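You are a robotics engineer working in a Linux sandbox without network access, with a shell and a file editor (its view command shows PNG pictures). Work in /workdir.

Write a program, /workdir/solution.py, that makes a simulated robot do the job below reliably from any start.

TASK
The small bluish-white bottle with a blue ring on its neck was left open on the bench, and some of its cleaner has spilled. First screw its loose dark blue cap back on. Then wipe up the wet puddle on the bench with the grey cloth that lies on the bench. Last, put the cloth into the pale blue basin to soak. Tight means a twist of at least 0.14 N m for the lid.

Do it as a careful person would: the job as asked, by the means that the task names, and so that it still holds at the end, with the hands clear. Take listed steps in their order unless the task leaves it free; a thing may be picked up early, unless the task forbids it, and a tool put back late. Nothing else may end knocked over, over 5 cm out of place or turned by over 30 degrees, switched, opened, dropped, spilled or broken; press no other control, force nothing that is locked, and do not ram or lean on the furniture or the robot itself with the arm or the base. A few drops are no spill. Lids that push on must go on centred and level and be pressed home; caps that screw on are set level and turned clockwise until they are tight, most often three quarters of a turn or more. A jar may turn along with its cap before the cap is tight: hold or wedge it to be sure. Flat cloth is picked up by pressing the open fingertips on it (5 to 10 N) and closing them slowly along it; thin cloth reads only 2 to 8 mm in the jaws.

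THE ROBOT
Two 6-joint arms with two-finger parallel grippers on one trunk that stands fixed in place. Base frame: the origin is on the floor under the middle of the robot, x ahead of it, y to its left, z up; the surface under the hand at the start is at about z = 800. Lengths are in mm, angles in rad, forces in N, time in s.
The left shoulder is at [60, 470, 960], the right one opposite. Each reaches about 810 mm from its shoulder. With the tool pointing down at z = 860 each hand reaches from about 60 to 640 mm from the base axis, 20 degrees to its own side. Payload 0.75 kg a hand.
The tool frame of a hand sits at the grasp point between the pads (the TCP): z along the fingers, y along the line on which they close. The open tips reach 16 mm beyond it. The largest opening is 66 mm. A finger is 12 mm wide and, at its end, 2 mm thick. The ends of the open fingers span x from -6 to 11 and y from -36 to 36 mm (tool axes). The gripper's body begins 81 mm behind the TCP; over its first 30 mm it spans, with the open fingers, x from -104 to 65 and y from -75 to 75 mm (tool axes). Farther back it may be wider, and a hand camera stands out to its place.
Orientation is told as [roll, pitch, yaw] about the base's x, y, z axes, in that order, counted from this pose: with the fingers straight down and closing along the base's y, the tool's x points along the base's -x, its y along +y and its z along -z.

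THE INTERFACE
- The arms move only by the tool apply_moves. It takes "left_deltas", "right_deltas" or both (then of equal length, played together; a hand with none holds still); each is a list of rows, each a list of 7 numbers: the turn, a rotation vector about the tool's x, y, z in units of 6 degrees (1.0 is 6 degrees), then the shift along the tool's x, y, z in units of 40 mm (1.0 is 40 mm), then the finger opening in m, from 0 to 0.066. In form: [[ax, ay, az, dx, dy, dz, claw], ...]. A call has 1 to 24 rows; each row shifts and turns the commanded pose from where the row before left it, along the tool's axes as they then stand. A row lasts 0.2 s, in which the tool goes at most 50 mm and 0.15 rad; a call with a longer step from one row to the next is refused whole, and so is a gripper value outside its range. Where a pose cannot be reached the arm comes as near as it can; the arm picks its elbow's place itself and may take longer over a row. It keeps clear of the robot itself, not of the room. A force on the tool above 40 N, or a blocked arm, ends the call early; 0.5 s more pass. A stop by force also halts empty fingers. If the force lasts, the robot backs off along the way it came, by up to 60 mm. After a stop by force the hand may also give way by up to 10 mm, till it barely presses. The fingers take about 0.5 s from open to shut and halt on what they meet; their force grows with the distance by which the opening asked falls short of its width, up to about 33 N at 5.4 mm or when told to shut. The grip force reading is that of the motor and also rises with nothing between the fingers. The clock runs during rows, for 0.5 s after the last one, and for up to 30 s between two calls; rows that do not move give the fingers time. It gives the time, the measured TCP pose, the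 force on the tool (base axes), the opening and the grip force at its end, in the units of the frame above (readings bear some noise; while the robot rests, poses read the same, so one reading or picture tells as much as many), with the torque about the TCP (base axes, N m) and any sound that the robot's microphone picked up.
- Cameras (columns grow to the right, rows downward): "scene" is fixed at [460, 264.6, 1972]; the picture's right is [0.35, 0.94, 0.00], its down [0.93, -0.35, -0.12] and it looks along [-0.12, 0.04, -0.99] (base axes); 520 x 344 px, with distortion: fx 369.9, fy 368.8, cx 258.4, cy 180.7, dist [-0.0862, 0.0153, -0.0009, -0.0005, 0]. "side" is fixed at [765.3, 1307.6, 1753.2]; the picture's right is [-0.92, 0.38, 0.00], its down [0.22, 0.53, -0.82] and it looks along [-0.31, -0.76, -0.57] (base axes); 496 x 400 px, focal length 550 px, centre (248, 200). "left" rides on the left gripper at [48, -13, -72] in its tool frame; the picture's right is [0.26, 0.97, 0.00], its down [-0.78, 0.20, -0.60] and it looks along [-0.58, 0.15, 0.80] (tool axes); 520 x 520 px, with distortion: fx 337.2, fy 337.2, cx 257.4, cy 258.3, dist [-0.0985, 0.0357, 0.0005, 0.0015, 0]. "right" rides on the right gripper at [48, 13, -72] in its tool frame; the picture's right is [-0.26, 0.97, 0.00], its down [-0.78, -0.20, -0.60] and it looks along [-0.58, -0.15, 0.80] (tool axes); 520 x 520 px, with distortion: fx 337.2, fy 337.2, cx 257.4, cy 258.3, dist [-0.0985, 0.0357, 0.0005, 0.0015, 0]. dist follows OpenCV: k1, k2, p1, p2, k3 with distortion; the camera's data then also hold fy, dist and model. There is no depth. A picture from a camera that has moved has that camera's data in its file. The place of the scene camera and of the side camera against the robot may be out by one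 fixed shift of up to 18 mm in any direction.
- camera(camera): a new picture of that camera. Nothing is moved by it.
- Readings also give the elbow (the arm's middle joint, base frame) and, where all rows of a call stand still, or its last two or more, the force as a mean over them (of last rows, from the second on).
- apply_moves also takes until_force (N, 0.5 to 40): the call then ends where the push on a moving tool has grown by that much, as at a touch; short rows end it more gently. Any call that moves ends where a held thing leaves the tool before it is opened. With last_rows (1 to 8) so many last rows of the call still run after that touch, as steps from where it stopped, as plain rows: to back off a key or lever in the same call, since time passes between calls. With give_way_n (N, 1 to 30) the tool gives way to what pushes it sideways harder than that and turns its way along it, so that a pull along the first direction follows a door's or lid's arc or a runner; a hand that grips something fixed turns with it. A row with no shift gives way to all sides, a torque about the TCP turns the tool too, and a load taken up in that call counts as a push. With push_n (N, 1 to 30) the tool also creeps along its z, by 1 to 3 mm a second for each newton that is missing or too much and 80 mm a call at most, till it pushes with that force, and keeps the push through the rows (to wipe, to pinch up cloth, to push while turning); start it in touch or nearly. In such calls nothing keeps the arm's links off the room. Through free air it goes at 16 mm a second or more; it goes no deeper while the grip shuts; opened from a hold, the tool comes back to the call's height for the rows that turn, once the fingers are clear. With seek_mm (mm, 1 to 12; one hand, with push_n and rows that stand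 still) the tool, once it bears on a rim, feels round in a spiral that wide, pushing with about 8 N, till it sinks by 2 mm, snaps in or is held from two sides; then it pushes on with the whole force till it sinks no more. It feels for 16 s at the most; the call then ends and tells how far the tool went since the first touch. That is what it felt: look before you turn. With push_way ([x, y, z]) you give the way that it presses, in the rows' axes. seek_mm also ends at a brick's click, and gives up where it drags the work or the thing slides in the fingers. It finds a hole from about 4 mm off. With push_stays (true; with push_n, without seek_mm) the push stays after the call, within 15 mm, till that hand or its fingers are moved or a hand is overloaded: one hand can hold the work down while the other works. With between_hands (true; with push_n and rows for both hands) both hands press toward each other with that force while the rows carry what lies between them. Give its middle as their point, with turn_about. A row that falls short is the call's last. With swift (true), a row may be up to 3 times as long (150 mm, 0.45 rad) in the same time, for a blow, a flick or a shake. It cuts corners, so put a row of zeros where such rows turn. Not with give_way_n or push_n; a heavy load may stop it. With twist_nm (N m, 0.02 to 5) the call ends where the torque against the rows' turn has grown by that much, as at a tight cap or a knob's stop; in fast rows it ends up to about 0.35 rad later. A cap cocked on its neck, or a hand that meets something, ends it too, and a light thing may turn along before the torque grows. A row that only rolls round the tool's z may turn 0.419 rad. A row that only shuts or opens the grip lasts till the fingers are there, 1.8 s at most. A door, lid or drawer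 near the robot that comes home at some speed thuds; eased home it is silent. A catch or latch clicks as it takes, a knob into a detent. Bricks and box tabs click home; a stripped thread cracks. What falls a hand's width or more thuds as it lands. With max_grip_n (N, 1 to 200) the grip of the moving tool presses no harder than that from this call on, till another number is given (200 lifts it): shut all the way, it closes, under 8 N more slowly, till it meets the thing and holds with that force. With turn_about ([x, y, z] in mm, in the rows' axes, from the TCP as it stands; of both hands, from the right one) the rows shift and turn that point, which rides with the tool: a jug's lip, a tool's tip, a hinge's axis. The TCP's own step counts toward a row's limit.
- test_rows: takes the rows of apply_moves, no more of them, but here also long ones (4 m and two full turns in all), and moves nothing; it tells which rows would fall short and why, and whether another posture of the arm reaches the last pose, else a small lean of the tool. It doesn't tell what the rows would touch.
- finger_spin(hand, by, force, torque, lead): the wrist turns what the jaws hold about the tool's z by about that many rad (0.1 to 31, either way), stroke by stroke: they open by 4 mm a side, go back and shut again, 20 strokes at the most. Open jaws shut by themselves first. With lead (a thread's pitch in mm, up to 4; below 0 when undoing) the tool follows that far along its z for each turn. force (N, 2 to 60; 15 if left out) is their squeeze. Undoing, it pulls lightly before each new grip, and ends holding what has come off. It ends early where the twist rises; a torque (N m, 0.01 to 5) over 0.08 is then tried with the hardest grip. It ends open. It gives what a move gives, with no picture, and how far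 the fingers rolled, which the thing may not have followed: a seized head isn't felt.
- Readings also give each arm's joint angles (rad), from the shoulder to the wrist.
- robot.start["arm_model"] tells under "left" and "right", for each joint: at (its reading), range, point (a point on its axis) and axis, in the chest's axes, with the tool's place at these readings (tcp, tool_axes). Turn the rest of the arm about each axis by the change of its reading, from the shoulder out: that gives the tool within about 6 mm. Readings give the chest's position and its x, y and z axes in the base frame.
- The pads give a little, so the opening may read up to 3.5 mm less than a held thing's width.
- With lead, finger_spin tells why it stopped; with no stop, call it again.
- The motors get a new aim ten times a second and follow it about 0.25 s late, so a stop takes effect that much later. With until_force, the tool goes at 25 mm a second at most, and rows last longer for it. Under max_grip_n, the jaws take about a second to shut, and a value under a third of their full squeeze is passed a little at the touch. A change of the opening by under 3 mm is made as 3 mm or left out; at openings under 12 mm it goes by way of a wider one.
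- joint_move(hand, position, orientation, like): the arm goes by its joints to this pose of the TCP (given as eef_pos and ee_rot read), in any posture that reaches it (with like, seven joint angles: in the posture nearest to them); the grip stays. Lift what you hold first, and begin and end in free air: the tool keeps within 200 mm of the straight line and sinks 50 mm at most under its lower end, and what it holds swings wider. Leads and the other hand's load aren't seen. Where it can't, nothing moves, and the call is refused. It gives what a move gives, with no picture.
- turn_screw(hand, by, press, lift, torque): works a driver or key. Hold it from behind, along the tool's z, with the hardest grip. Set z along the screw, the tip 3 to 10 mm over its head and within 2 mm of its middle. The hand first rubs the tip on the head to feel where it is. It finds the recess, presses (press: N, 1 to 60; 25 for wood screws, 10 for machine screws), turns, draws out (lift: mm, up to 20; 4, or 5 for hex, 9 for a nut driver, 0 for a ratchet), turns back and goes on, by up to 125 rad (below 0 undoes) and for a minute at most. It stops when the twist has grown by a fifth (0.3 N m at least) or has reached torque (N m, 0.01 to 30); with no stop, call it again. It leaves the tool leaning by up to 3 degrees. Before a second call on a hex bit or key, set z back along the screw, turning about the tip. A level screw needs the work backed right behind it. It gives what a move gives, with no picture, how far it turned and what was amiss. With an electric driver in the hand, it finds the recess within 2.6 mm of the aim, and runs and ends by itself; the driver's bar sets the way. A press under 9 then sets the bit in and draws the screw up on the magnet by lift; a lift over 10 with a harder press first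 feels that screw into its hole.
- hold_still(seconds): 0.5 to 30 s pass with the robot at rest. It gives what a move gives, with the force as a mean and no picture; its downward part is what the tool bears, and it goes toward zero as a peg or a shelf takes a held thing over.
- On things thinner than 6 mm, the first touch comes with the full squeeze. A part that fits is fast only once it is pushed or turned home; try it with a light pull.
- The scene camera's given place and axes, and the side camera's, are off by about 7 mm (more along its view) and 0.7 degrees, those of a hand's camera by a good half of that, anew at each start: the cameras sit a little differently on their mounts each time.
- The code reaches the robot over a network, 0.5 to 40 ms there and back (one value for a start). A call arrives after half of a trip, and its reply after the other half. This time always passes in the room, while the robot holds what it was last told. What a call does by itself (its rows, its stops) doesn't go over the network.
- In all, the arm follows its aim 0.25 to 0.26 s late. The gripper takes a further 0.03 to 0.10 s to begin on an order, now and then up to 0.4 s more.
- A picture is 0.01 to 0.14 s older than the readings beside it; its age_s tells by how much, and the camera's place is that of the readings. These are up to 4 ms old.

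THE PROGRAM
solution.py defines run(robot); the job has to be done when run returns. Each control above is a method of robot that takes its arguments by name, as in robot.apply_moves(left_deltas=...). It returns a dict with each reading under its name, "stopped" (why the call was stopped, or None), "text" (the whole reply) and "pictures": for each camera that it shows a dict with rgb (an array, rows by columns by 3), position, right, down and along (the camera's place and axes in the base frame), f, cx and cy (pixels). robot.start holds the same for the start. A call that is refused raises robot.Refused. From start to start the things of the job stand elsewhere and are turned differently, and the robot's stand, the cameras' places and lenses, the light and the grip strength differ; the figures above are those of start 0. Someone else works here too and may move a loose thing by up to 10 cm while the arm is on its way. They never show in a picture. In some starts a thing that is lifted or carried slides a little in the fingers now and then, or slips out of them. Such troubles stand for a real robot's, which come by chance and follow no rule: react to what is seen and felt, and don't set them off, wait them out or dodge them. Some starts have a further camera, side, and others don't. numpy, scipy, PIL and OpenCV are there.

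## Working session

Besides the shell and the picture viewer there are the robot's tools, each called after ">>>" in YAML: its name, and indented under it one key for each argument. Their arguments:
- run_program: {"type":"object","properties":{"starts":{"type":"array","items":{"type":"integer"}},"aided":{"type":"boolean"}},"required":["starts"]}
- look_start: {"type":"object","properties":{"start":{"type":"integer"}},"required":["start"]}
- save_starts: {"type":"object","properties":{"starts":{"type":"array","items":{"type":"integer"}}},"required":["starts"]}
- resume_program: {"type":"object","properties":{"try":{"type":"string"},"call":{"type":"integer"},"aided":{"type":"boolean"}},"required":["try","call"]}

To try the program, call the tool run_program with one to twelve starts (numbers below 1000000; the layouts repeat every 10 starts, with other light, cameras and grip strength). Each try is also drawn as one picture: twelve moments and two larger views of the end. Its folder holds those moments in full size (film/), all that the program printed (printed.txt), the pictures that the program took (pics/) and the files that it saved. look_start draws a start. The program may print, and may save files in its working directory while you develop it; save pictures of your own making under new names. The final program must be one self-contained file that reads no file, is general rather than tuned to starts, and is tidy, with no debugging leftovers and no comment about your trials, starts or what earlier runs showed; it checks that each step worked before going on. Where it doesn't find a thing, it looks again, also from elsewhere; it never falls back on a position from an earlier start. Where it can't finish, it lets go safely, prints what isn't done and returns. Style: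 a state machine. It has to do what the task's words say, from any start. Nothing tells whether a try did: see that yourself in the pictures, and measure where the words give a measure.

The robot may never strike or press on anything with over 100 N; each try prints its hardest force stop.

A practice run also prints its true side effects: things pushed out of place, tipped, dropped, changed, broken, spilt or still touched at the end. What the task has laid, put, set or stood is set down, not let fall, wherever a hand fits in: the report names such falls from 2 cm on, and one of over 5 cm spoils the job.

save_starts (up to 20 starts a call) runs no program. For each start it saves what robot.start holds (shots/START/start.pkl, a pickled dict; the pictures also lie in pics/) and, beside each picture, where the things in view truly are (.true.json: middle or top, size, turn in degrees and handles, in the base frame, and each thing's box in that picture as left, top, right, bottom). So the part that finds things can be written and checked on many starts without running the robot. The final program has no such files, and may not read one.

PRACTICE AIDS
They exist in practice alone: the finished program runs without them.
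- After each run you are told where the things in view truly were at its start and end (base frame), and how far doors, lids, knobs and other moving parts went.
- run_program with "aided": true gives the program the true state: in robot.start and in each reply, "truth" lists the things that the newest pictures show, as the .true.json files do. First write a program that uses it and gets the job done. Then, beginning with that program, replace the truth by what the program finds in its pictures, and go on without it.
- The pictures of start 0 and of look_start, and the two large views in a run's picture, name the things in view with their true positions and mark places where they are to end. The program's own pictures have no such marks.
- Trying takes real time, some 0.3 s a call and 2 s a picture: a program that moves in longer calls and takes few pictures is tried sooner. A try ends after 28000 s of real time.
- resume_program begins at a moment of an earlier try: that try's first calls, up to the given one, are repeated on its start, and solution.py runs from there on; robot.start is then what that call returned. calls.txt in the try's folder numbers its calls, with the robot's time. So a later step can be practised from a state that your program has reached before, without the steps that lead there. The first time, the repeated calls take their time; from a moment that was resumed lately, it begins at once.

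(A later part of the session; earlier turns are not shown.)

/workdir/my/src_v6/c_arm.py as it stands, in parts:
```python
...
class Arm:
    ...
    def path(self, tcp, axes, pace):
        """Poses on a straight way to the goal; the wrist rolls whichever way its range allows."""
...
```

>>> run_program:
  starts: [5000,5001,5002,5004,5005,5006,5007,5008,5009,71230,71237,71239]

```text
start 5000: the program ran to its end; ended at 205 s after 144 calls; force stops 0; side effects: none; picture: runs/037_start5000/film.png
truly, at the start (base frame, mm): tile wash bottle middle [286.0, 29.0, 891.0], turned -147.0 degrees; square grey cloth middle [519.0, -43.0, 818.0], its own corners [[547.0, 30.0, 803.0], [478.0, -51.0, 803.0], [532.0, -192.0, 803.0], [433.0, -22.0, 804.0]], 33% lying open; pale blue basin middle [469.0, 518.0, 866.0], turned -17.0 degrees; lid middle [310.0, 170.0, 814.0], turned -90.0 degrees
truly, at the end (base frame, mm): tile wash bottle middle [287.0, 30.0, 891.0], turned -148.0 degrees; square grey cloth middle [467.0, 521.0, 828.0], its own corners [[383.0, 517.0, 807.0], [459.0, 491.0, 807.0], [479.0, 465.0, 807.0], [388.0, 490.0, 822.0]], 21% lying open; pale blue basin middle [469.0, 518.0, 866.0], turned -17.0 degrees
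truly, parts that move: yellow bench drawer slides from 0 (shut) to 330 (open) mm: 0 at the start, 0 to 0 on the way, 0 at the end; green bench drawer slides from 0 (shut) to 330 (open) mm: 0 at the start, 0 to 0 on the way, 0 at the end; spray bottle trigger turns from 0 (shut) to 20 (open) degrees: -0 at the start, -0 to -0 on the way, -0 at the end; blue bench drawer slides from 0 (shut) to 330 (open) mm: 0 at the start, 0 to 0 on the way, 0 at the end
The job is done.

start 5001: the program ran to its end; ended at 173 s after 116 calls; force stops 0; side effects: none; picture: runs/037_start5001/film.png
truly, at the start (base frame, mm): tile wash bottle middle [297.0, 35.0, 891.0], turned -106.0 degrees; square grey cloth middle [519.0, -93.0, 818.0], its own corners [[547.0, -20.0, 803.0], [478.0, -101.0, 803.0], [532.0, -243.0, 803.0], [433.0, -72.0, 804.0]], 33% lying open; pale blue basin middle [479.0, 462.0, 866.0], turned -11.0 degrees; lid middle [310.0, 120.0, 814.0], turned -90.0 degrees
truly, at the end (base frame, mm): tile wash bottle middle [277.0, 29.0, 891.0], turned -111.0 degrees; square grey cloth middle [479.0, 447.0, 829.0], its own corners [[389.0, 441.0, 807.0], [473.0, 401.0, 832.0], [466.0, 405.0, 807.0], [426.0, 403.0, 811.0]], 22% lying open; pale blue basin middle [479.0, 462.0, 866.0], turned -11.0 degrees
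truly, parts that move: spray bottle trigger turns from 0 (shut) to 20 (open) degrees: -0 at the start, -0 to -0 on the way, -0 at the end
The job is done.

start 5002: the program ran to its end; ended at 176 s after 112 calls; force stops 0; side effects: none; picture: runs/037_start5002/film.png
truly, at the start (base frame, mm): tile wash bottle middle [300.0, 9.0, 891.0], turned -25.0 degrees; square grey cloth middle [519.0, -93.0, 818.0], its own corners [[547.0, -20.0, 803.0], [478.0, -101.0, 803.0], [532.0, -242.0, 803.0], [433.0, -72.0, 804.0]], 33% lying open; pale blue basin middle [441.0, 473.0, 866.0], turned -114.0 degrees; lid middle [310.0, 120.0, 814.0], turned -90.0 degrees
truly, at the end (base frame, mm): tile wash bottle middle [294.0, 6.0, 891.0], turned -25.0 degrees; square grey cloth middle [445.0, 465.0, 828.0], its own corners [[349.0, 456.0, 807.0], [449.0, 418.0, 831.0], [429.0, 421.0, 807.0], [391.0, 415.0, 815.0]], 25% lying open; pale blue basin middle [441.0, 473.0, 866.0], turned -114.0 degrees
truly, parts that move: spray bottle trigger turns from 0 (shut) to 20 (open) degrees: -0 at the start, -0 to -0 on the way, -0 at the end
The job is done.

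start 5004: the program ran to its end; ended at 174 s after 113 calls; force stops 0; side effects: none; picture: runs/037_start5004/film.png
truly, at the start (base frame, mm): tile wash bottle middle [289.0, 17.0, 891.0], turned 124.0 degrees; square grey cloth middle [569.0, -93.0, 818.0], its own corners [[597.0, -20.0, 803.0], [528.0, -101.0, 803.0], [582.0, -242.0, 803.0], [483.0, -72.0, 804.0]], 33% lying open; pale blue basin middle [424.0, 459.0, 866.0], turned -99.0 degrees; lid middle [360.0, 120.0, 814.0], turned -90.0 degrees
truly, at the end (base frame, mm): tile wash bottle middle [290.0, 18.0, 891.0], turned 123.0 degrees; square grey cloth middle [438.0, 454.0, 829.0], its own corners [[352.0, 499.0, 807.0], [412.0, 416.0, 829.0], [405.0, 420.0, 807.0], [383.0, 455.0, 818.0]], 22% lying open; pale blue basin middle [424.0, 459.0, 866.0], turned -99.0 degrees
truly, parts that move: yellow bench drawer slides from 0 (shut) to 330 (open) mm: 0 at the start, 0 to 0 on the way, 0 at the end; green bench drawer slides from 0 (shut) to 330 (open) mm: 0 at the start, 0 to 0 on the way, 0 at the end; spray bottle trigger turns from 0 (shut) to 20 (open) degrees: -0 at the start, -0 to -0 on the way, -0 at the end
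The job is done.

start 5005: the program ran to its end; ended at 159 s after 98 calls; force stops 0; side effects: none; picture: runs/037_start5005/film.png
truly, at the start (base frame, mm): tile wash bottle middle [314.0, 76.0, 891.0], turned 118.0 degrees; square grey cloth middle [519.0, -43.0, 818.0], its own corners [[547.0, 30.0, 803.0], [478.0, -51.0, 803.0], [532.0, -192.0, 803.0], [433.0, -22.0, 804.0]], 33% lying open; pale blue basin middle [511.0, 402.0, 866.0], turned -91.0 degrees; lid middle [310.0, 170.0, 814.0], turned -90.0 degrees
truly, at the end (base frame, mm): tile wash bottle middle [293.0, 59.0, 891.0], turned 118.0 degrees; square grey cloth middle [518.0, 401.0, 829.0], its own corners [[438.0, 422.0, 807.0], [500.0, 364.0, 812.0], [514.0, 361.0, 807.0], [442.0, 380.0, 821.0]], 21% lying open; pale blue basin middle [511.0, 402.0, 866.0], turned -91.0 degrees; lid middle [293.0, 59.0, 972.0], turned -40.0 degrees
The job is done.

start 5006: the program ran to its end; ended at 187 s after 128 calls; force stops 0; side effects: none; picture: runs/037_start5006/film.png
truly, at the start (base frame, mm): tile wash bottle middle [266.0, 71.0, 891.0], turned 10.0 degrees; square grey cloth middle [519.0, -43.0, 818.0], its own corners [[547.0, 30.0, 803.0], [478.0, -51.0, 803.0], [532.0, -192.0, 803.0], [433.0, -22.0, 804.0]], 33% lying open; pale blue basin middle [575.0, 470.0, 866.0], turned -5.0 degrees; lid middle [310.0, 170.0, 814.0], turned -90.0 degrees
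truly, at the end (base frame, mm): tile wash bottle middle [266.0, 66.0, 891.0], turned 8.0 degrees; square grey cloth middle [563.0, 459.0, 829.0], its own corners [[519.0, 451.0, 807.0], [553.0, 422.0, 814.0], [562.0, 414.0, 807.0], [490.0, 421.0, 828.0]], 22% lying open; pale blue basin middle [575.0, 470.0, 866.0], turned -5.0 degrees; lid middle [266.0, 66.0, 972.0], turned 32.0 degrees
truly, parts that move: yellow bench drawer slides from 0 (shut) to 330 (open) mm: 0 at the start, 0 to 0 on the way, 0 at the end; spray bottle trigger turns from 0 (shut) to 20 (open) degrees: -0 at the start, -0 to -0 on the way, -0 at the end
The job is done.

start 5007: the program ran to its end; ended at 168 s after 106 calls; force stops 0; side effects: none; picture: runs/037_start5007/film.png
truly, at the start (base frame, mm): tile wash bottle middle [381.0, -53.0, 891.0], turned -20.0 degrees; square grey cloth middle [519.0, -93.0, 818.0], its own corners [[547.0, -20.0, 803.0], [478.0, -101.0, 803.0], [532.0, -242.0, 803.0], [433.0, -72.0, 804.0]], 33% lying open; pale blue basin middle [426.0, 436.0, 866.0], turned -175.0 degrees; lid middle [310.0, 120.0, 814.0], turned -90.0 degrees
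truly, at the end (base frame, mm): tile wash bottle middle [380.0, -55.0, 891.0], turned -20.0 degrees; square grey cloth middle [453.0, 429.0, 829.0], its own corners [[386.0, 447.0, 807.0], [448.0, 386.0, 809.0], [478.0, 388.0, 807.0], [406.0, 385.0, 807.0]], 23% lying open; pale blue basin middle [426.0, 436.0, 866.0], turned -175.0 degrees
truly, parts that move: spray bottle trigger turns from 0 (shut) to 20 (open) degrees: -0 at the start, -0 to -0 on the way, -0 at the end
The job is done.

start 5008: the program ran to its end; ended at 165 s after 106 calls; force stops 0; side effects: none; picture: runs/037_start5008/film.png
truly, at the start (base frame, mm): tile wash bottle middle [322.0, -5.0, 891.0], turned -12.0 degrees; square grey cloth middle [519.0, -93.0, 818.0], its own corners [[547.0, -20.0, 803.0], [478.0, -101.0, 803.0], [532.0, -242.0, 803.0], [433.0, -72.0, 804.0]], 33% lying open; pale blue basin middle [406.0, 482.0, 866.0], turned 8.0 degrees; lid middle [310.0, 120.0, 814.0], turned -90.0 degrees
truly, at the end (base frame, mm): tile wash bottle middle [311.0, -15.0, 891.0], turned -12.0 degrees; square grey cloth middle [419.0, 470.0, 828.0], its own corners [[331.0, 444.0, 807.0], [435.0, 434.0, 830.0], [419.0, 406.0, 807.0], [363.0, 436.0, 822.0]], 24% lying open; pale blue basin middle [406.0, 482.0, 866.0], turned 8.0 degrees
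truly, parts that move: spray bottle trigger turns from 0 (shut) to 20 (open) degrees: -0 at the start, -0 to -0 on the way, -0 at the end
The job is done.

start 5009: the program ran to its end; ended at 169 s after 113 calls; force stops 0; side effects: none; picture: runs/037_start5009/film.png
truly, at the start (base frame, mm): tile wash bottle middle [328.0, 17.0, 891.0], turned 3.0 degrees; square grey cloth middle [569.0, -43.0, 818.0], its own corners [[597.0, 30.0, 803.0], [528.0, -51.0, 803.0], [582.0, -192.0, 803.0], [483.0, -22.0, 804.0]], 33% lying open; pale blue basin middle [464.0, 461.0, 866.0], turned 179.0 degrees; lid middle [360.0, 170.0, 814.0], turned -90.0 degrees
truly, at the end (base frame, mm): tile wash bottle middle [326.0, 18.0, 891.0], turned 4.0 degrees; square grey cloth middle [483.0, 460.0, 828.0], its own corners [[392.0, 463.0, 807.0], [472.0, 422.0, 829.0], [453.0, 399.0, 807.0], [408.0, 447.0, 834.0]], 25% lying open; pale blue basin middle [464.0, 461.0, 866.0], turned 179.0 degrees
truly, parts that move: yellow bench drawer slides from 0 (shut) to 330 (open) mm: 0 at the start, 0 to 0 on the way, 0 at the end; green bench drawer slides from 0 (shut) to 330 (open) mm: 0 at the start, 0 to 0 on the way, 0 at the end; spray bottle trigger turns from 0 (shut) to 20 (open) degrees: -0 at the start, -0 to -0 on the way, -0 at the end; blue bench drawer slides from 0 (shut) to 330 (open) mm: 0 at the start, 0 to 0 on the way, 0 at the end
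The job is done.

start 71230: the program ran to its end; ended at 163 s after 105 calls; force stops 0; side effects: none; picture: runs/037_start71230/film.png
truly, at the start (base frame, mm): tile wash bottle middle [286.0, 29.0, 891.0], turned -147.0 degrees; square grey cloth middle [519.0, -43.0, 818.0], its own corners [[547.0, 30.0, 803.0], [478.0, -51.0, 803.0], [532.0, -192.0, 803.0], [433.0, -22.0, 804.0]], 33% lying open; pale blue basin middle [469.0, 518.0, 866.0], turned -17.0 degrees; lid middle [310.0, 170.0, 814.0], turned -90.0 degrees
truly, at the end (base frame, mm): tile wash bottle middle [288.0, 28.0, 891.0], turned -150.0 degrees; square grey cloth middle [474.0, 520.0, 829.0], its own corners [[415.0, 499.0, 807.0], [463.0, 503.0, 820.0], [479.0, 462.0, 807.0], [400.0, 475.0, 825.0]], 22% lying open; pale blue basin middle [469.0, 518.0, 866.0], turned -17.0 degrees
truly, parts that move: yellow bench drawer slides from 0 (shut) to 330 (open) mm: 0 at the start, 0 to 0 on the way, 0 at the end; green bench drawer slides from 0 (shut) to 330 (open) mm: 0 at the start, 0 to 0 on the way, 0 at the end; spray bottle trigger turns from 0 (shut) to 20 (open) degrees: -0 at the start, -0 to -0 on the way, -0 at the end; blue bench drawer slides from 0 (shut) to 330 (open) mm: 0 at the start, 0 to 0 on the way, 0 at the end
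The job is done.

start 71237: the program ran to its end; ended at 182 s after 119 calls; force stops 0; side effects: none; picture: runs/037_start71237/film.png
truly, at the start (base frame, mm): tile wash bottle middle [381.0, -53.0, 891.0], turned -20.0 degrees; square grey cloth middle [519.0, -93.0, 818.0], its own corners [[547.0, -20.0, 803.0], [478.0, -101.0, 803.0], [532.0, -242.0, 803.0], [433.0, -72.0, 804.0]], 33% lying open; pale blue basin middle [426.0, 436.0, 866.0], turned -175.0 degrees; lid middle [310.0, 120.0, 814.0], turned -90.0 degrees
truly, at the end (base frame, mm): tile wash bottle middle [379.0, -57.0, 891.0], turned -18.0 degrees; square grey cloth middle [438.0, 431.0, 829.0], its own corners [[326.0, 456.0, 807.0], [431.0, 389.0, 807.0], [460.0, 406.0, 806.0], [395.0, 373.0, 807.0]], 25% lying open; pale blue basin middle [426.0, 436.0, 866.0], turned -175.0 degrees
truly, parts that move: spray bottle trigger turns from 0 (shut) to 20 (open) degrees: -0 at the start, -0 to -0 on the way, -0 at the end
The job is done.

start 71239: the program ran to its end; ended at 163 s after 104 calls; force stops 0; side effects: none; picture: runs/037_start71239/film.png
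truly, at the start (base frame, mm): tile wash bottle middle [328.0, 17.0, 891.0], turned 3.0 degrees; square grey cloth middle [569.0, -43.0, 818.0], its own corners [[597.0, 30.0, 803.0], [528.0, -51.0, 803.0], [582.0, -192.0, 803.0], [483.0, -22.0, 804.0]], 33% lying open; pale blue basin middle [464.0, 461.0, 866.0], turned 179.0 degrees; lid middle [360.0, 170.0, 814.0], turned -90.0 degrees
truly, at the end (base frame, mm): tile wash bottle middle [326.0, 17.0, 891.0], turned 3.0 degrees; square grey cloth middle [466.0, 455.0, 828.0], its own corners [[378.0, 446.0, 807.0], [470.0, 422.0, 830.0], [458.0, 390.0, 807.0], [400.0, 424.0, 824.0]], 23% lying open; pale blue basin middle [464.0, 461.0, 866.0], turned 179.0 degrees
truly, parts that move: yellow bench drawer slides from 0 (shut) to 330 (open) mm: 0 at the start, 0 to 0 on the way, 0 at the end; green bench drawer slides from 0 (shut) to 330 (open) mm: 0 at the start, 0 to 0 on the way, 0 at the end; spray bottle trigger turns from 0 (shut) to 20 (open) degrees: -0 at the start, -0 to -0 on the way, -0 at the end
The job is done.
```

```bash
cd /workdir; md5sum solution.py; ls runs | tail -15; ls runs/037_start5000 runs/037_start5000/film; ls runs/037_start5000/pics | tail -8; cat runs/037_start5000/printed.txt
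```

```text
2a5030bf681acc2e267441fa84d2dc5f  solution.py
033_start27
033_start28
033_start29
037_start5000
037_start5001
037_start5002
037_start5004
037_start5005
037_start5006
037_start5007
037_start5008
037_start5009
037_start71230
037_start71237
037_start71239
runs/037_start5000:
calls.txt
film
film.png
pics
printed.txt
solution.py

runs/037_start5000/film:
00_0s.png
01_14s.png
02_31s.png
03_52s.png
04_69s.png
05_87s.png
06_100s.png
07_122s.png
08_143s.png
09_165s.png
10_192s.png
11_205s.png
132_left.json
132_left.png
142_scene.json
142_scene.png
159_scene.json
159_scene.png
169_scene.json
169_scene.png
The job is done.
```

```bash
cd /workdir; wc -l solution.py; sed -n 1,420p solution.py
```

```text
1545 solution.py
"""Cap the bottle, wipe up the puddle with the cloth, and put the cloth in the basin.

The right hand steadies the bottle; the left hand works the cap and the cloth.
The fixed cameras give rough places. Every grip is aimed with the hand's own
camera, which sees things relative to the fingers, so errors in the arm's
readings cancel. Lengths are in mm, angles in rad.
"""
from collections import Counter

import cv2
import numpy as np
from scipy import ndimage
from scipy.spatial.transform import Rotation

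UP = np.array([0.0, 0.0, 1.0])
FINGERS_DOWN = np.diag([-1.0, 1.0, -1.0])
OPEN = 66.0
BENCH = 800.0
HAND_LENGTH, LINK_LENGTH = 200.0, 303.0  # wrist to TCP; upper arm and forearm
REACH = 592.0  # shoulder to wrist, with the elbow still a little bent

# Shapes as (radius, height) profiles: the cap's from its middle, the bottle's from its blue ring.
CAP_RADIUS, CAP_HEIGHT = 14.0, 28.0
CAP = ((0, -13.9), (13.9, -13.9), (13.9, 13), (13.1, 13.9), (0, 13.9))
FOOT, MOUTH, BODY_RADIUS, MOUTH_RADIUS, RING_RADIUS = -153.1, 28.7, 30.0, 9.7, 12.5
BODY = ((0, FOOT), (27.8, FOOT), (30, -147.7), (30, -34.7), (28.6, -27.9), (14.5, -5))
NECK = ((11, 5), (11, MOUTH), (0, MOUTH))
CAP_SEAT = 21.0  # the height of the cap's middle when it is on the neck
BASIN_RADIUS, BASIN_HEIGHT = 185.0, 131.0


class Trouble(Exception):
    """A step did not work out."""


# ---------------------------------------------------------------- geometry

def unit(v):
    v = np.asarray(v, float)
    return v / max(np.linalg.norm(v), 1e-9)


def length(v):
    return float(np.linalg.norm(v))


def turn(vector):
    return cv2.Rodrigues(np.asarray(vector, float))[0]


def turn_vector(matrix):
    return Rotation.from_matrix(matrix).as_rotvec()


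def angle_between(a, b):
    return float(np.arccos(np.clip(unit(a) @ unit(b), -1, 1)))


def swing(a, b):
    """The least rotation that takes direction a to direction b."""
    return turn(unit(np.cross(a, b)) * angle_between(a, b))


def orthonormal(matrix):
    u, _, v = np.linalg.svd(np.asarray(matrix, float))
    return u @ v


def heading(angle):
    return np.array([np.cos(angle), np.sin(angle), 0.0])


def bearing(v):
    return float(np.arctan2(v[1], v[0]))


def wrapped(angle):
    return (angle + np.pi) % (2 * np.pi) - np.pi


def level(v):
    return np.array([v[0], v[1], 0.0])


def at_height(point, z):
    return np.array([point[0], point[1], z], float)


def distances(points, place):
    """How far each point lies from a place, seen from above."""
    return np.linalg.norm((points - place)[..., :2], axis=-1)


def tool_axes(along, camera_side):
    """Tool axes with the fingers pointing `along` and the hand camera towards `camera_side`."""
    z = unit(along)
    y = unit(np.cross(z, camera_side))
    return np.column_stack([np.cross(y, z), y, z])


def leaning_axes(yaw, lean):
    """Tool axes that lean from straight down towards `yaw`, with the fingers closing on a level line."""
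    return tool_axes(heading(yaw) * np.sin(lean) - UP * np.cos(lean), -heading(yaw) * np.cos(lean) - UP * np.sin(lean))


# ---------------------------------------------------------------- pictures

class View:
    """A picture together with the pose and the lens of its camera."""

    def __init__(self, picture):
        self.axes = orthonormal([picture["right"], picture["down"], picture["along"]])
        self.eye = np.array(picture["position"], float)
        self.lens = np.array([[picture["f"], 0, picture["cx"]],
                              [0, picture.get("fy", picture["f"]), picture["cy"]], [0, 0, 1]], float)
        self.dist = np.array(picture.get("dist", np.zeros(5)), float)
        self.rgb = np.asarray(picture["rgb"], np.float32)
        smooth = cv2.GaussianBlur(self.rgb, (0, 0), 0.8)
        smooth *= 170 / np.percentile(smooth[..., 1], 80)
        r, g, b = smooth.transpose(2, 0, 1)
        self.grey = (r + g + b) / 3
        self.blue = (b - np.maximum(r, g)) / (b + 25)
        around = cv2.medianBlur(np.clip(250 * self.blue + 40, 20, 80).astype(np.uint8), 25) / 250 - 0.16
        self.bluer = (self.blue - around).astype(np.float32)
        self.band = cv2.GaussianBlur(np.clip(self.bluer - 0.08, 0, 0.35), (0, 0), 1.5)
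        self.black = ((smooth.max(2) < 58) & (self.blue < 0.2)).astype(np.float32)
        self.covered = np.zeros_like(self.grey)
        self.channels = [self.grey, 2.5 * (b - r), 2.5 * (b - g)]
        self.size = np.array(self.grey.shape[::-1])

    def pixels(self, points):
        local = (np.atleast_2d(points) - self.eye) @ self.axes.T
        x, y = (local[:, :2] / np.maximum(local[:, 2:], 1)).T
        k1, k2, p1, p2, k3 = self.dist
        rr = np.minimum(x * x + y * y, 1.6)
        gain = 1 + rr * (k1 + rr * (k2 + rr * k3))
        bent = np.column_stack([x * gain + 2 * p1 * x * y + p2 * (rr + 2 * x * x),
                                y * gain + 2 * p2 * x * y + p1 * (rr + 2 * y * y)])
        return bent * np.diag(self.lens)[:2] + self.lens[:2, 2]

    def rays(self, pixels):
        flat = cv2.undistortPoints(np.array(pixels, float).reshape(-1, 1, 2), self.lens, self.dist)
        rays = np.column_stack([flat.reshape(-1, 2), np.ones(len(flat))]) @ self.axes
        return rays / np.linalg.norm(rays, axis=1, keepdims=True)

    def cover(self, points):
        """Leaves out the part of the picture that lies behind a convex thing."""
        hull = cv2.convexHull(self.pixels(points).round().astype(np.int32))
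        cv2.fillConvexPoly(self.covered, hull, 1)
        cv2.polylines(self.covered, [hull], True, 1, 9)
        self.bluer[self.covered > 0] = 0

    def inside(self, pixels, margin=3):
        return ((pixels >= margin) & (pixels < self.size - 1 - margin)).all(-1)


def sample(image, pixels):
    return ndimage.map_coordinates(image, [pixels[..., 1], pixels[..., 0]], order=1, mode="nearest")


def find_edges(view, pixels, kind, reach):
    """Searches across a projected curve; gives the points found, their normals and their weights."""
    tangent = np.gradient(pixels, axis=0)
    tangent /= np.linalg.norm(tangent, axis=1, keepdims=True) + 1e-9
    normal = tangent[:, ::-1] * [1, -1]
    steps = np.arange(-reach - 1.5, reach + 1.51, 0.5)
    across = pixels[:, None] + steps[:, None] * normal[:, None]

    def profile(image):
        return sum(sample(image, across + k * tangent[:, None]) for k in (-1.5, 0, 1.5)) / 3

    def slope(image):
        values = profile(image)
        return values[:, 2:] - values[:, :-2]

    if kind == "ring":
        strength = 250 * profile(view.band)[:, 1:-1]
    elif kind == "finger":
        strength = np.abs(slope(view.grey)) / 3
    else:
        strength = np.sqrt(sum(slope(channel) ** 2 for channel in view.channels))
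    steps = steps[1:-1]
    peaks = strength[:, 1:-1] >= np.maximum(strength[:, :-2], strength[:, 2:])
    best = 1 + np.argmax(peaks * np.sqrt(strength[:, 1:-1]) * np.exp(-0.5 * (steps[1:-1] / reach) ** 2), 1)
    a, b, c = (strength[np.arange(len(best)), best + k] for k in (-1, 0, 1))
    offset = steps[best] + 0.25 * np.clip((a - c) / np.minimum(a - 2 * b + c, -1e-9), -1, 1)
    found = pixels + offset[:, None] * normal
    visible = view.inside(pixels) & (sample(view.covered, pixels) + sample(view.covered, found) == 0)
    if kind == "body":
        for side in (-3, 3):
            visible &= sample(view.black, found + side * normal) < 0.5
    weight = visible * (b >= np.maximum(a, c)) * np.clip(b / 7, 0, 1)
    return found, normal, weight, visible


def fit_outline(view, curves, project, guess, spread, reaches):
    """Adjusts the numbers in `guess` until a model's curves lie on the picture's edges.

    `curves(x)` gives the model's (points, kind) pairs, `project(x, points)` their pixels, and `spread`
    says how far each number may be off. Returns the numbers and, for each kind of curve, the share of
    its visible points that lie on an edge.
    """
    guess, spread = np.asarray(guess, float), np.asarray(spread, float)
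    x = guess.copy()
    for reach in reaches:
        model = [(points, kind) for points, kind in curves(x) if len(points) > 1]
        points = np.vstack([points for points, _ in model])
        found, normal, weight, visible = map(np.concatenate, zip(
            *(find_edges(view, project(x, curve), kind, reach) for curve, kind in model)))
        for _ in range(3):
            now = project(x, points)
            miss = ((found - now) * normal).sum(1)
            gain = np.column_stack([((project(x + 1e-3 * step, points) - now) * normal).sum(1) * 1e3
                                    for step in np.diag(spread)])
            trust = weight / (1 + (3 * miss / reach) ** 2)
            x += spread * np.linalg.solve(gain.T @ (gain * trust[:, None]) + 2 * np.eye(len(x)),
                                          gain.T @ (trust * miss) - 2 * (x - guess) / spread)
    kinds = np.concatenate([[kind] * len(curve) for curve, kind in model])
    miss = ((found - project(x, points)) * normal).sum(1)
    good = np.minimum(2 * weight, 1) * np.exp(-(miss / 1.5) ** 2)
    groups = {kind: kinds == kind for _, kind in model} | {"all": np.ones(len(kinds), bool)}
    return x, {kind: good[group].sum() / max(visible[group].sum(), 0.4 * group.sum()) for kind, group in groups.items()}


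class Round:
    """Where a round thing is: its origin and its axis, and how well its outline fitted."""

    def __init__(self, origin, axis, support=None):
        self.origin, self.axis, self.support = np.asarray(origin, float), unit(axis), support

    def at(self, height):
        return self.origin + height * self.axis

    def rims(self, radius, *heights):
        """Points on circles round the axis."""
        frame = tool_axes(self.axis, np.eye(3)[np.argmin(np.abs(self.axis))])
        circle = radius * np.array([heading(angle) for angle in np.linspace(0, 2 * np.pi, 24)]) @ frame.T
        return np.vstack([self.at(height) + circle for height in heights])

    def frame(self, eye):
        """Axes with z along the thing and x towards the eye."""
        return tool_axes(self.axis, eye - self.origin)


def revolve(eye, radius, height, angle):
    """Points of a round thing in its own frame, with angles counted from the side that faces the eye."""
    radius, height, angle = np.broadcast_arrays(radius, height, angle + bearing(eye))
    return np.column_stack([radius * np.cos(angle), radius * np.sin(angle), height])


def silhouette(eye, profile, spacing, widest=np.pi):
    """The two halves of the outline of a convex profile of (radius, height) pairs, given bottom first."""
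    knots = []
    for (r0, z0), (r1, z1) in zip(profile, profile[1:]):
        cos = (r0 + (r1 - r0) * (eye[2] - z0) / max(z1 - z0, 1e-6)) / max(length(eye[:2]), 1e-3)
        angle = np.arccos(np.clip(cos, -1, 1))
        knots += [(r0, z0, angle), (r1, z1, angle)]
    knots = np.array(knots)
    step = np.diff(knots, axis=0)
    run = np.r_[0, np.cumsum(np.hypot(np.hypot(step[:, 0], step[:, 1]), knots[1:, 0] * step[:, 2]))]
    radius, height, angle = (np.interp(np.arange(0, run[-1], spacing), run, column) for column in knots.T)
    keep = (angle > 1e-3) & (angle < widest - 1e-3)
    return [revolve(eye, radius[keep], height[keep], side * angle[keep]) for side in (1, -1)]


def fit_round(view, guess, curves, shift, tip, reaches):
    """Fits a round thing's place and lean; `curves(eye)` gives its model in its own frame."""
    frame = guess.frame(view.eye)

    def pose(x):
        return guess.origin + x[:3], frame @ turn([x[3], x[4], 0])

    def project(x, points):
        origin, axes = pose(x)
        return view.pixels(origin + points @ axes.T)

    def model(x):
        origin, axes = pose(x)
        return curves((view.eye - origin) @ axes)

    x, support = fit_outline(view, model, project, np.zeros(5), [shift] * 3 + [tip] * 2, reaches)
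    origin, axes = pose(x)
    return Round(origin, axes[:, 2], support)


def blobs_of(mask, least):
    """The pixels of each patch of a mask."""
    labels, _ = ndimage.label(mask, np.ones((3, 3)))
    blobs = [np.argwhere(labels[box] == i + 1)[:, ::-1] + [box[1].start, box[0].start]
             for i, box in enumerate(ndimage.find_objects(labels))]
    return [blob for blob in blobs if len(blob) >= least]


def bottle_curves(eye):
    shown = 1.5 if eye[2] > 0 else 1.1
    curves = [(revolve(eye, RING_RADIUS, 0, np.linspace(-shown, shown, 30)), "ring")]
    curves += [(half, "body") for half in silhouette(eye, BODY, 3.0, 2.3) + silhouette(eye, NECK, 2.0)]
    if eye[2] > MOUTH + 0.3 * length(eye[:2]):
        curves += [(revolve(eye, MOUTH_RADIUS, MOUTH, np.linspace(-3.1, 3.1, 40)), "mouth")]
    return curves


def best_fit(view, guess, curves, ranges, tip, first_reaches=()):
    """The best of several fits that begin at other ranges and leans than the guess."""
    frame = guess.frame(view.eye)
    leans = [0 * UP] + [sign * 0.05 * frame[:, i] for i in (0, 1) for sign in (1, -1)]
    seeds = [Round(view.eye + scale * (guess.origin - view.eye), guess.axis + lean)
             for scale in ranges for lean in leans]
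    fits = [fit_round(view, seed, curves, 10.0, tip, first + (6, 4, 3, 2, 2))
            for seed in seeds for first in {(), first_reaches}]
    return max(fits, key=lambda fit: fit.support["all"])


def find_bottle(view, expected, within):
    """The bottle whose ring shows in a hand picture near the expected one, or None."""
    guesses = [expected]
    for blob in blobs_of(ndimage.binary_closing(view.bluer > 0.11, iterations=2), 30):
        rays = view.rays(blob)
        across = rays @ unit(np.cross(rays.mean(0), expected.axis))
        middle = unit(rays[np.argsort(np.abs(across - (across.min() + across.max()) / 2))[:len(rays) // 5]].mean(0))
        inward = RING_RADIUS * unit(middle - (middle @ expected.axis) * expected.axis)
        distance = (2 * RING_RADIUS + 3) / max(np.ptp(across), 1e-3) - inward @ middle
        guesses.append(Round(view.eye + distance * middle + inward, expected.axis))
    found = []
    for guess in guesses:
        if length(guess.origin - expected.origin) < within + 40 and abs(guess.origin[2] - expected.origin[2]) < 50:
            bottle = best_fit(view, guess, bottle_curves, (0.87, 0.94, 1.0, 1.05), 0.08)
            if (bottle.support["ring"] > 0.5 and bottle.support["body"] > 0.55
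                    and length(bottle.origin - expected.origin) < within):
                found.append(bottle)
    return max(found, key=lambda bottle: bottle.support["all"], default=None)


def cap_curves(eye):
    return [(half, "body") for half in silhouette(eye, CAP, 1.2)]


def find_cap(view, expected, within):
    """The cap that shows in a hand picture near the expected one, or None."""
    guesses = [expected]
    for blob in blobs_of(view.blue > 0.18, 150) + blobs_of(view.blue > 0.33, 150):
        hull = cv2.convexHull(blob.astype(np.float32))
        middle = unit(view.rays((blob.min(0) + blob.max(0)) / 2)[0])
        lean = angle_between(middle, expected.axis)
        face = np.pi * CAP_RADIUS ** 2 * abs(np.cos(lean)) + 2 * CAP_RADIUS * CAP_HEIGHT * np.sin(lean)
        solid_angle = max(cv2.contourArea(hull), 1) * (middle @ view.axes[2]) ** 3 / view.lens[0, 0] ** 2
        guesses.append(Round(view.eye + middle * (np.sqrt(face / solid_angle) + 4), expected.axis))
    found = []
    for guess in guesses:
        if length(guess.origin - expected.origin) < within + 30:
            cap = best_fit(view, guess, cap_curves, (0.95, 1.02), 0.08, (20, 14, 9))
            blue = sample(view.blue, view.pixels(cap.rims(CAP_RADIUS - 2, -12, 0, 12)))
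            if (cap.support["all"] > 0.6 and length(cap.origin - expected.origin) < within
                    and blue.mean() > 0.15 and np.percentile(blue, 85) > 0.3):
                found.append(cap)
    return max(found, key=lambda cap: cap.support["all"], default=None)


def find_capped_bottle(view, expected, within):
    """The bottle under a cap that shows in a hand picture near the expected place, or None."""
    cap = find_cap(view, Round(expected.at(CAP_SEAT), UP), within + 15)
    if cap is None:
        return None
    view.cover(cap.rims(CAP_RADIUS, -CAP_HEIGHT / 2, CAP_HEIGHT / 2))
    bottle = best_fit(view, Round(cap.at(-CAP_SEAT), UP), bottle_curves, (0.87, 0.94, 1.0, 1.05), 0.08)
    return bottle if bottle.support["body"] > 0.55 and length(bottle.origin - expected.origin) < within else None


def find_loose_cap(view, place, within):
    """The cap on the bench, standing or lying, or None. Which of its ends is the open one is not yet known."""
    found = []
    for axis in [UP] + [heading(yaw) for yaw in np.arange(8) * np.pi / 8]:
        cap = find_cap(view, Round(place, axis), within)
        if cap and abs(cap.axis[2] - axis[2]) < 0.3:
            found.append(Round(cap.origin, UP if axis[2] else level(cap.axis), cap.support))
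            if cap.support["all"] > 0.93:
                break
    return max(found, key=lambda cap: cap.support["all"], default=None)


def is_reversed(view, cap):
    """Whether the end that is taken for the cap's closed one is the open one, a dark hollow in a lighter rim."""
    facing = unit(view.eye - cap.origin) @ cap.axis
    middle, rim = (np.median(sample(view.rgb[..., 2], view.pixels(cap.rims(radius, np.sign(facing) * CAP_HEIGHT / 2))))
                   for radius in (7, CAP_RADIUS - 1.7))
    return abs(facing) > 0.35 and (middle < 0.8 * rim) == (facing > 0)


# The edges of a fingertip that stand out in the hand camera: tool axes, y from the pad's face.
FINGER_EDGES = (((-0.7, -0.1, 14.1), (-8.9, 2.0, -9.9), 25),
                ((7.1, -0.1, 15.6), (1.6, -0.2, 15.5), 8),
                ((9.7, 2.7, 13.4), (16.5, 12.8, -16.3), 20))


def fit_mount(view, opening):
    """Corrects a view that is given in tool axes by the look of the fingers; tells if that worked."""
    eye, axes = view.eye, view.axes
    edges = [((np.linspace(a, b, count) + [0, opening / 2, 0]) * [1, side, 1], "finger")
             for side in (-1, 1) for a, b, count in FINGER_EDGES]

    def project(x, points):
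        return view.pixels(eye + (points - eye - x[:3]) @ turn(x[3:]).T)

    contrast = np.hypot(*np.gradient(cv2.GaussianBlur(view.grey, (0, 0), 2.5)))
    shifts = np.mgrid[-14:15, -14:15, -15:16:3].reshape(3, -1).T @ axes
    points = (np.vstack([edge for edge, _ in edges]) - shifts[:, None]).reshape(-1, 3)
    scores = sample(np.sqrt(contrast), view.pixels(points)).reshape(len(shifts), -1).sum(1)
    x, support = fit_outline(view, lambda x: edges, project, np.r_[shifts[np.argmax(scores)], 0, 0, 0],
                             [5, 5, 5, 0.008, 0.008, 0.008], (8, 5, 3, 2, 2))
    view.eye, view.axes = eye + x[:3], axes @ turn(x[3:])
    return support["finger"] > 0.85


# ---------------------------------------------------------------- overview of the bench

CELL = 2.5
GRID = np.stack(np.broadcast_arrays(np.arange(200, 760, CELL)[:, None], np.arange(-400, 800, CELL), BENCH), -1)


def blur(image, mm):
```

View /workdir/runs/037_start5000/film.png

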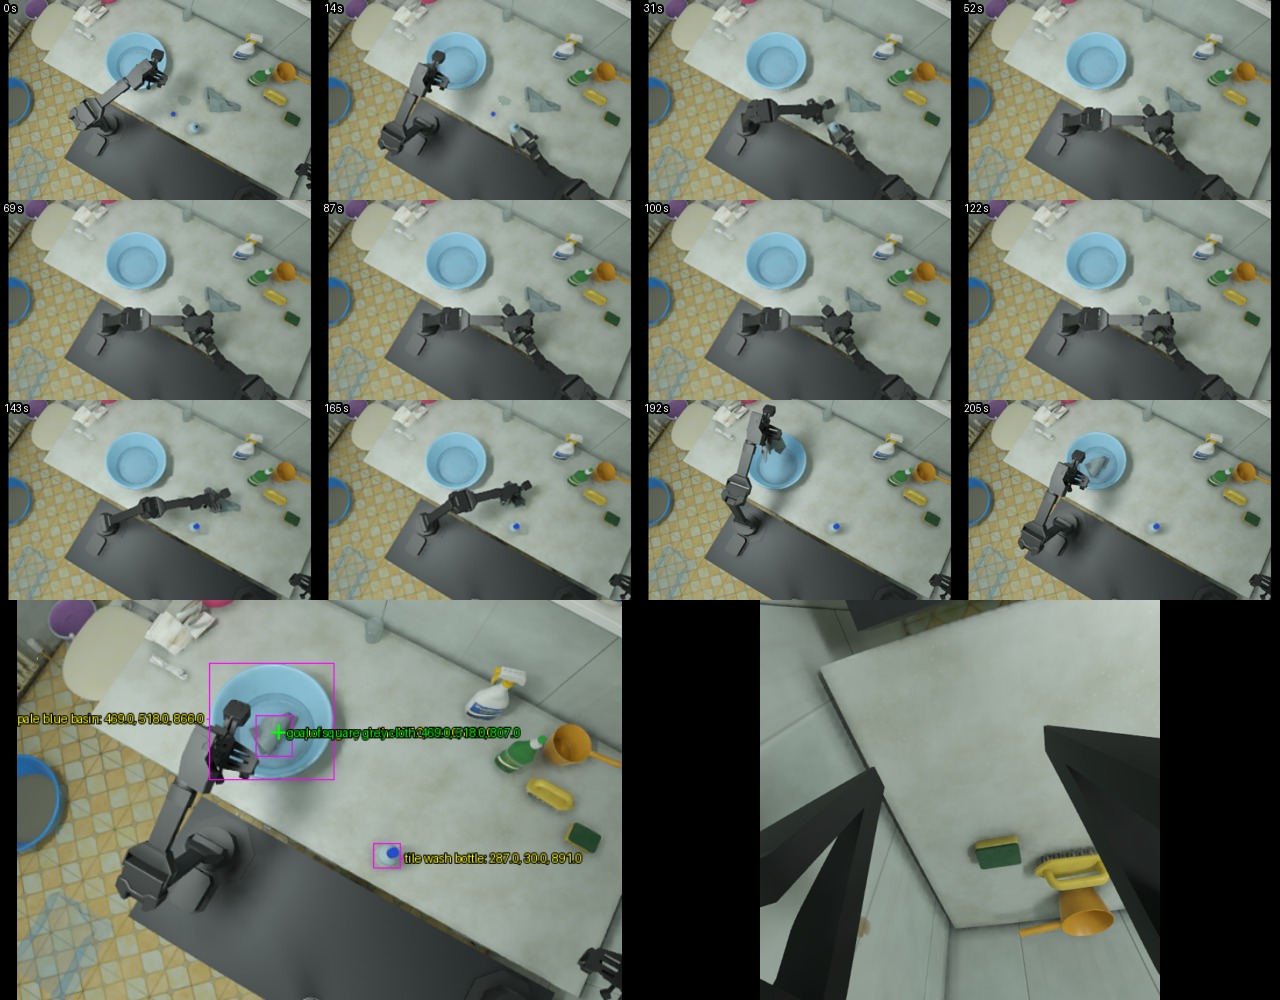

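```bash
cd /workdir; cat > my/sheet37.py <<'E'
import glob,sys,cv2,numpy as np,os
dirs=sorted(glob.glob('runs/037_*'))
tiles=[]
for d in dirs:
    sc=sorted(glob.glob(d+'/pics/*_scene.png'))
    a=cv2.imread(sc[0]);b=cv2.imread(sc[-1])
    a=cv2.resize(a,(480,320));b=cv2.resize(b,(480,320))
    cv2.putText(a,d[9:]+' '+os.path.basename(sc[0]),(5,18),0,.55,(0,0,255),2)
    cv2.putText(b,os.path.basename(sc[-1]),(5,18),0,.55,(0,0,255),2)
    tiles.append(np.hstack([a,b]))
for k in range(2):
    t=tiles[6*k:6*k+6]
    cv2.imwrite(f'my/sheet37_{k}.png',np.vstack([np.hstack(t[i:i+2]) for i in (0,2,4)]))
E
python my/sheet37.py; cut -c1-170 runs/037_start5000/calls.txt | head -150
```

```text
1 1.2 s joint_move
2 1.2 s camera
3 2.3 s joint_move
4 2.3 s camera
5 2.5 s camera
6 6.1 s joint_move
7 7.6 s apply_moves
8 8.3 s apply_moves
9 8.3 s camera
10 10.0 s apply_moves
11 10.7 s apply_moves
12 10.8 s camera
13 12.4 s apply_moves
14 12.5 s camera
15 14.2 s apply_moves
16 15.3 s apply_moves
17 17.8 s apply_moves
18 17.8 s camera
19 21.1 s apply_moves
20 21.1 s camera
21 21.9 s camera
22 25.0 s apply_moves
23 26.6 s apply_moves
24 27.3 s apply_moves
25 27.3 s camera
26 29.4 s apply_moves
27 29.4 s camera
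28 31.3 s apply_moves
29 32.2 s apply_moves
30 34.8 s apply_moves
31 36.3 s apply_moves
32 38.2 s apply_moves
33 39.3 s apply_moves
34 42.8 s apply_moves
35 42.8 s camera
36 46.2 s apply_moves
37 46.2 s camera
38 48.3 s apply_moves
39 48.4 s camera
40 50.3 s apply_moves
41 50.4 s camera
42 52.1 s apply_moves
43 52.1 s camera
44 53.9 s apply_moves
45 53.9 s camera
46 55.7 s apply_moves
47 55.7 s camera
48 57.7 s apply_moves
49 57.7 s camera
50 59.5 s apply_moves
51 59.5 s camera
52 61.3 s apply_moves
53 61.4 s camera
54 63.4 s apply_moves
55 63.4 s camera
56 65.3 s apply_moves
57 65.3 s camera
58 67.2 s apply_moves
59 67.2 s camera
60 69.0 s apply_moves
61 69.1 s camera
62 71.0 s apply_moves
63 71.0 s camera
64 73.6 s apply_moves
65 74.5 s apply_moves
66 74.5 s camera
67 76.3 s apply_moves
68 76.4 s camera
69 78.2 s apply_moves
70 78.3 s camera
71 80.9 s apply_moves
72 82.1 s apply_moves
73 82.8 s apply_moves
74 82.8 s camera
75 85.0 s apply_moves
76 85.0 s camera
77 87.1 s apply_moves
78 87.1 s camera
79 89.1 s apply_moves
80 89.1 s camera
81 91.0 s apply_moves
82 91.1 s camera
83 93.0 s apply_moves
84 93.0 s camera
85 95.0 s apply_moves
86 95.0 s camera
87 96.8 s apply_moves
88 96.9 s camera
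89 99.5 s apply_moves
90 101.7 s apply_moves
91 102.8 s apply_moves
92 103.9 s apply_moves
93 106.0 s apply_moves
94 111.4 s apply_moves
95 116.0 s apply_moves
96 116.7 s apply_moves
97 117.4 s apply_moves
98 118.8 s apply_moves
99 120.1 s apply_moves
100 120.1 s camera
101 122.1 s apply_moves
102 123.3 s apply_moves
103 125.8 s joint_move
104 127.4 s apply_moves
105 128.9 s apply_moves
106 130.6 s apply_moves
107 131.8 s apply_moves
108 134.8 s joint_move
109 134.9 s camera
110 138.5 s apply_moves
111 139.6 s apply_moves
112 140.5 s apply_moves
113 140.6 s camera
114 142.6 s apply_moves
115 143.7 s apply_moves
116 146.2 s apply_moves
117 151.7 s apply_moves
118 153.3 s apply_moves
119 154.4 s apply_moves
120 156.3 s apply_moves
121 156.3 s camera
122 158.6 s apply_moves
123 160.9 s apply_moves
124 161.8 s apply_moves
125 165.2 s apply_moves
126 170.5 s apply_moves
127 175.8 s apply_moves
128 181.2 s apply_moves
129 183.9 s apply_moves
130 185.4 s apply_moves
131 186.3 s apply_moves
132 188.1 s apply_moves
133 189.4 s apply_moves
134 192.3 s apply_moves
135 192.3 s camera
136 194.3 s apply_moves
137 197.0 s apply_moves
138 197.7 s apply_moves
139 199.7 s apply_moves
140 201.2 s apply_moves
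141 202.7 s apply_moves
142 203.7 s apply_moves
143 205.1 s joint_move
144 205.1 s camera
```

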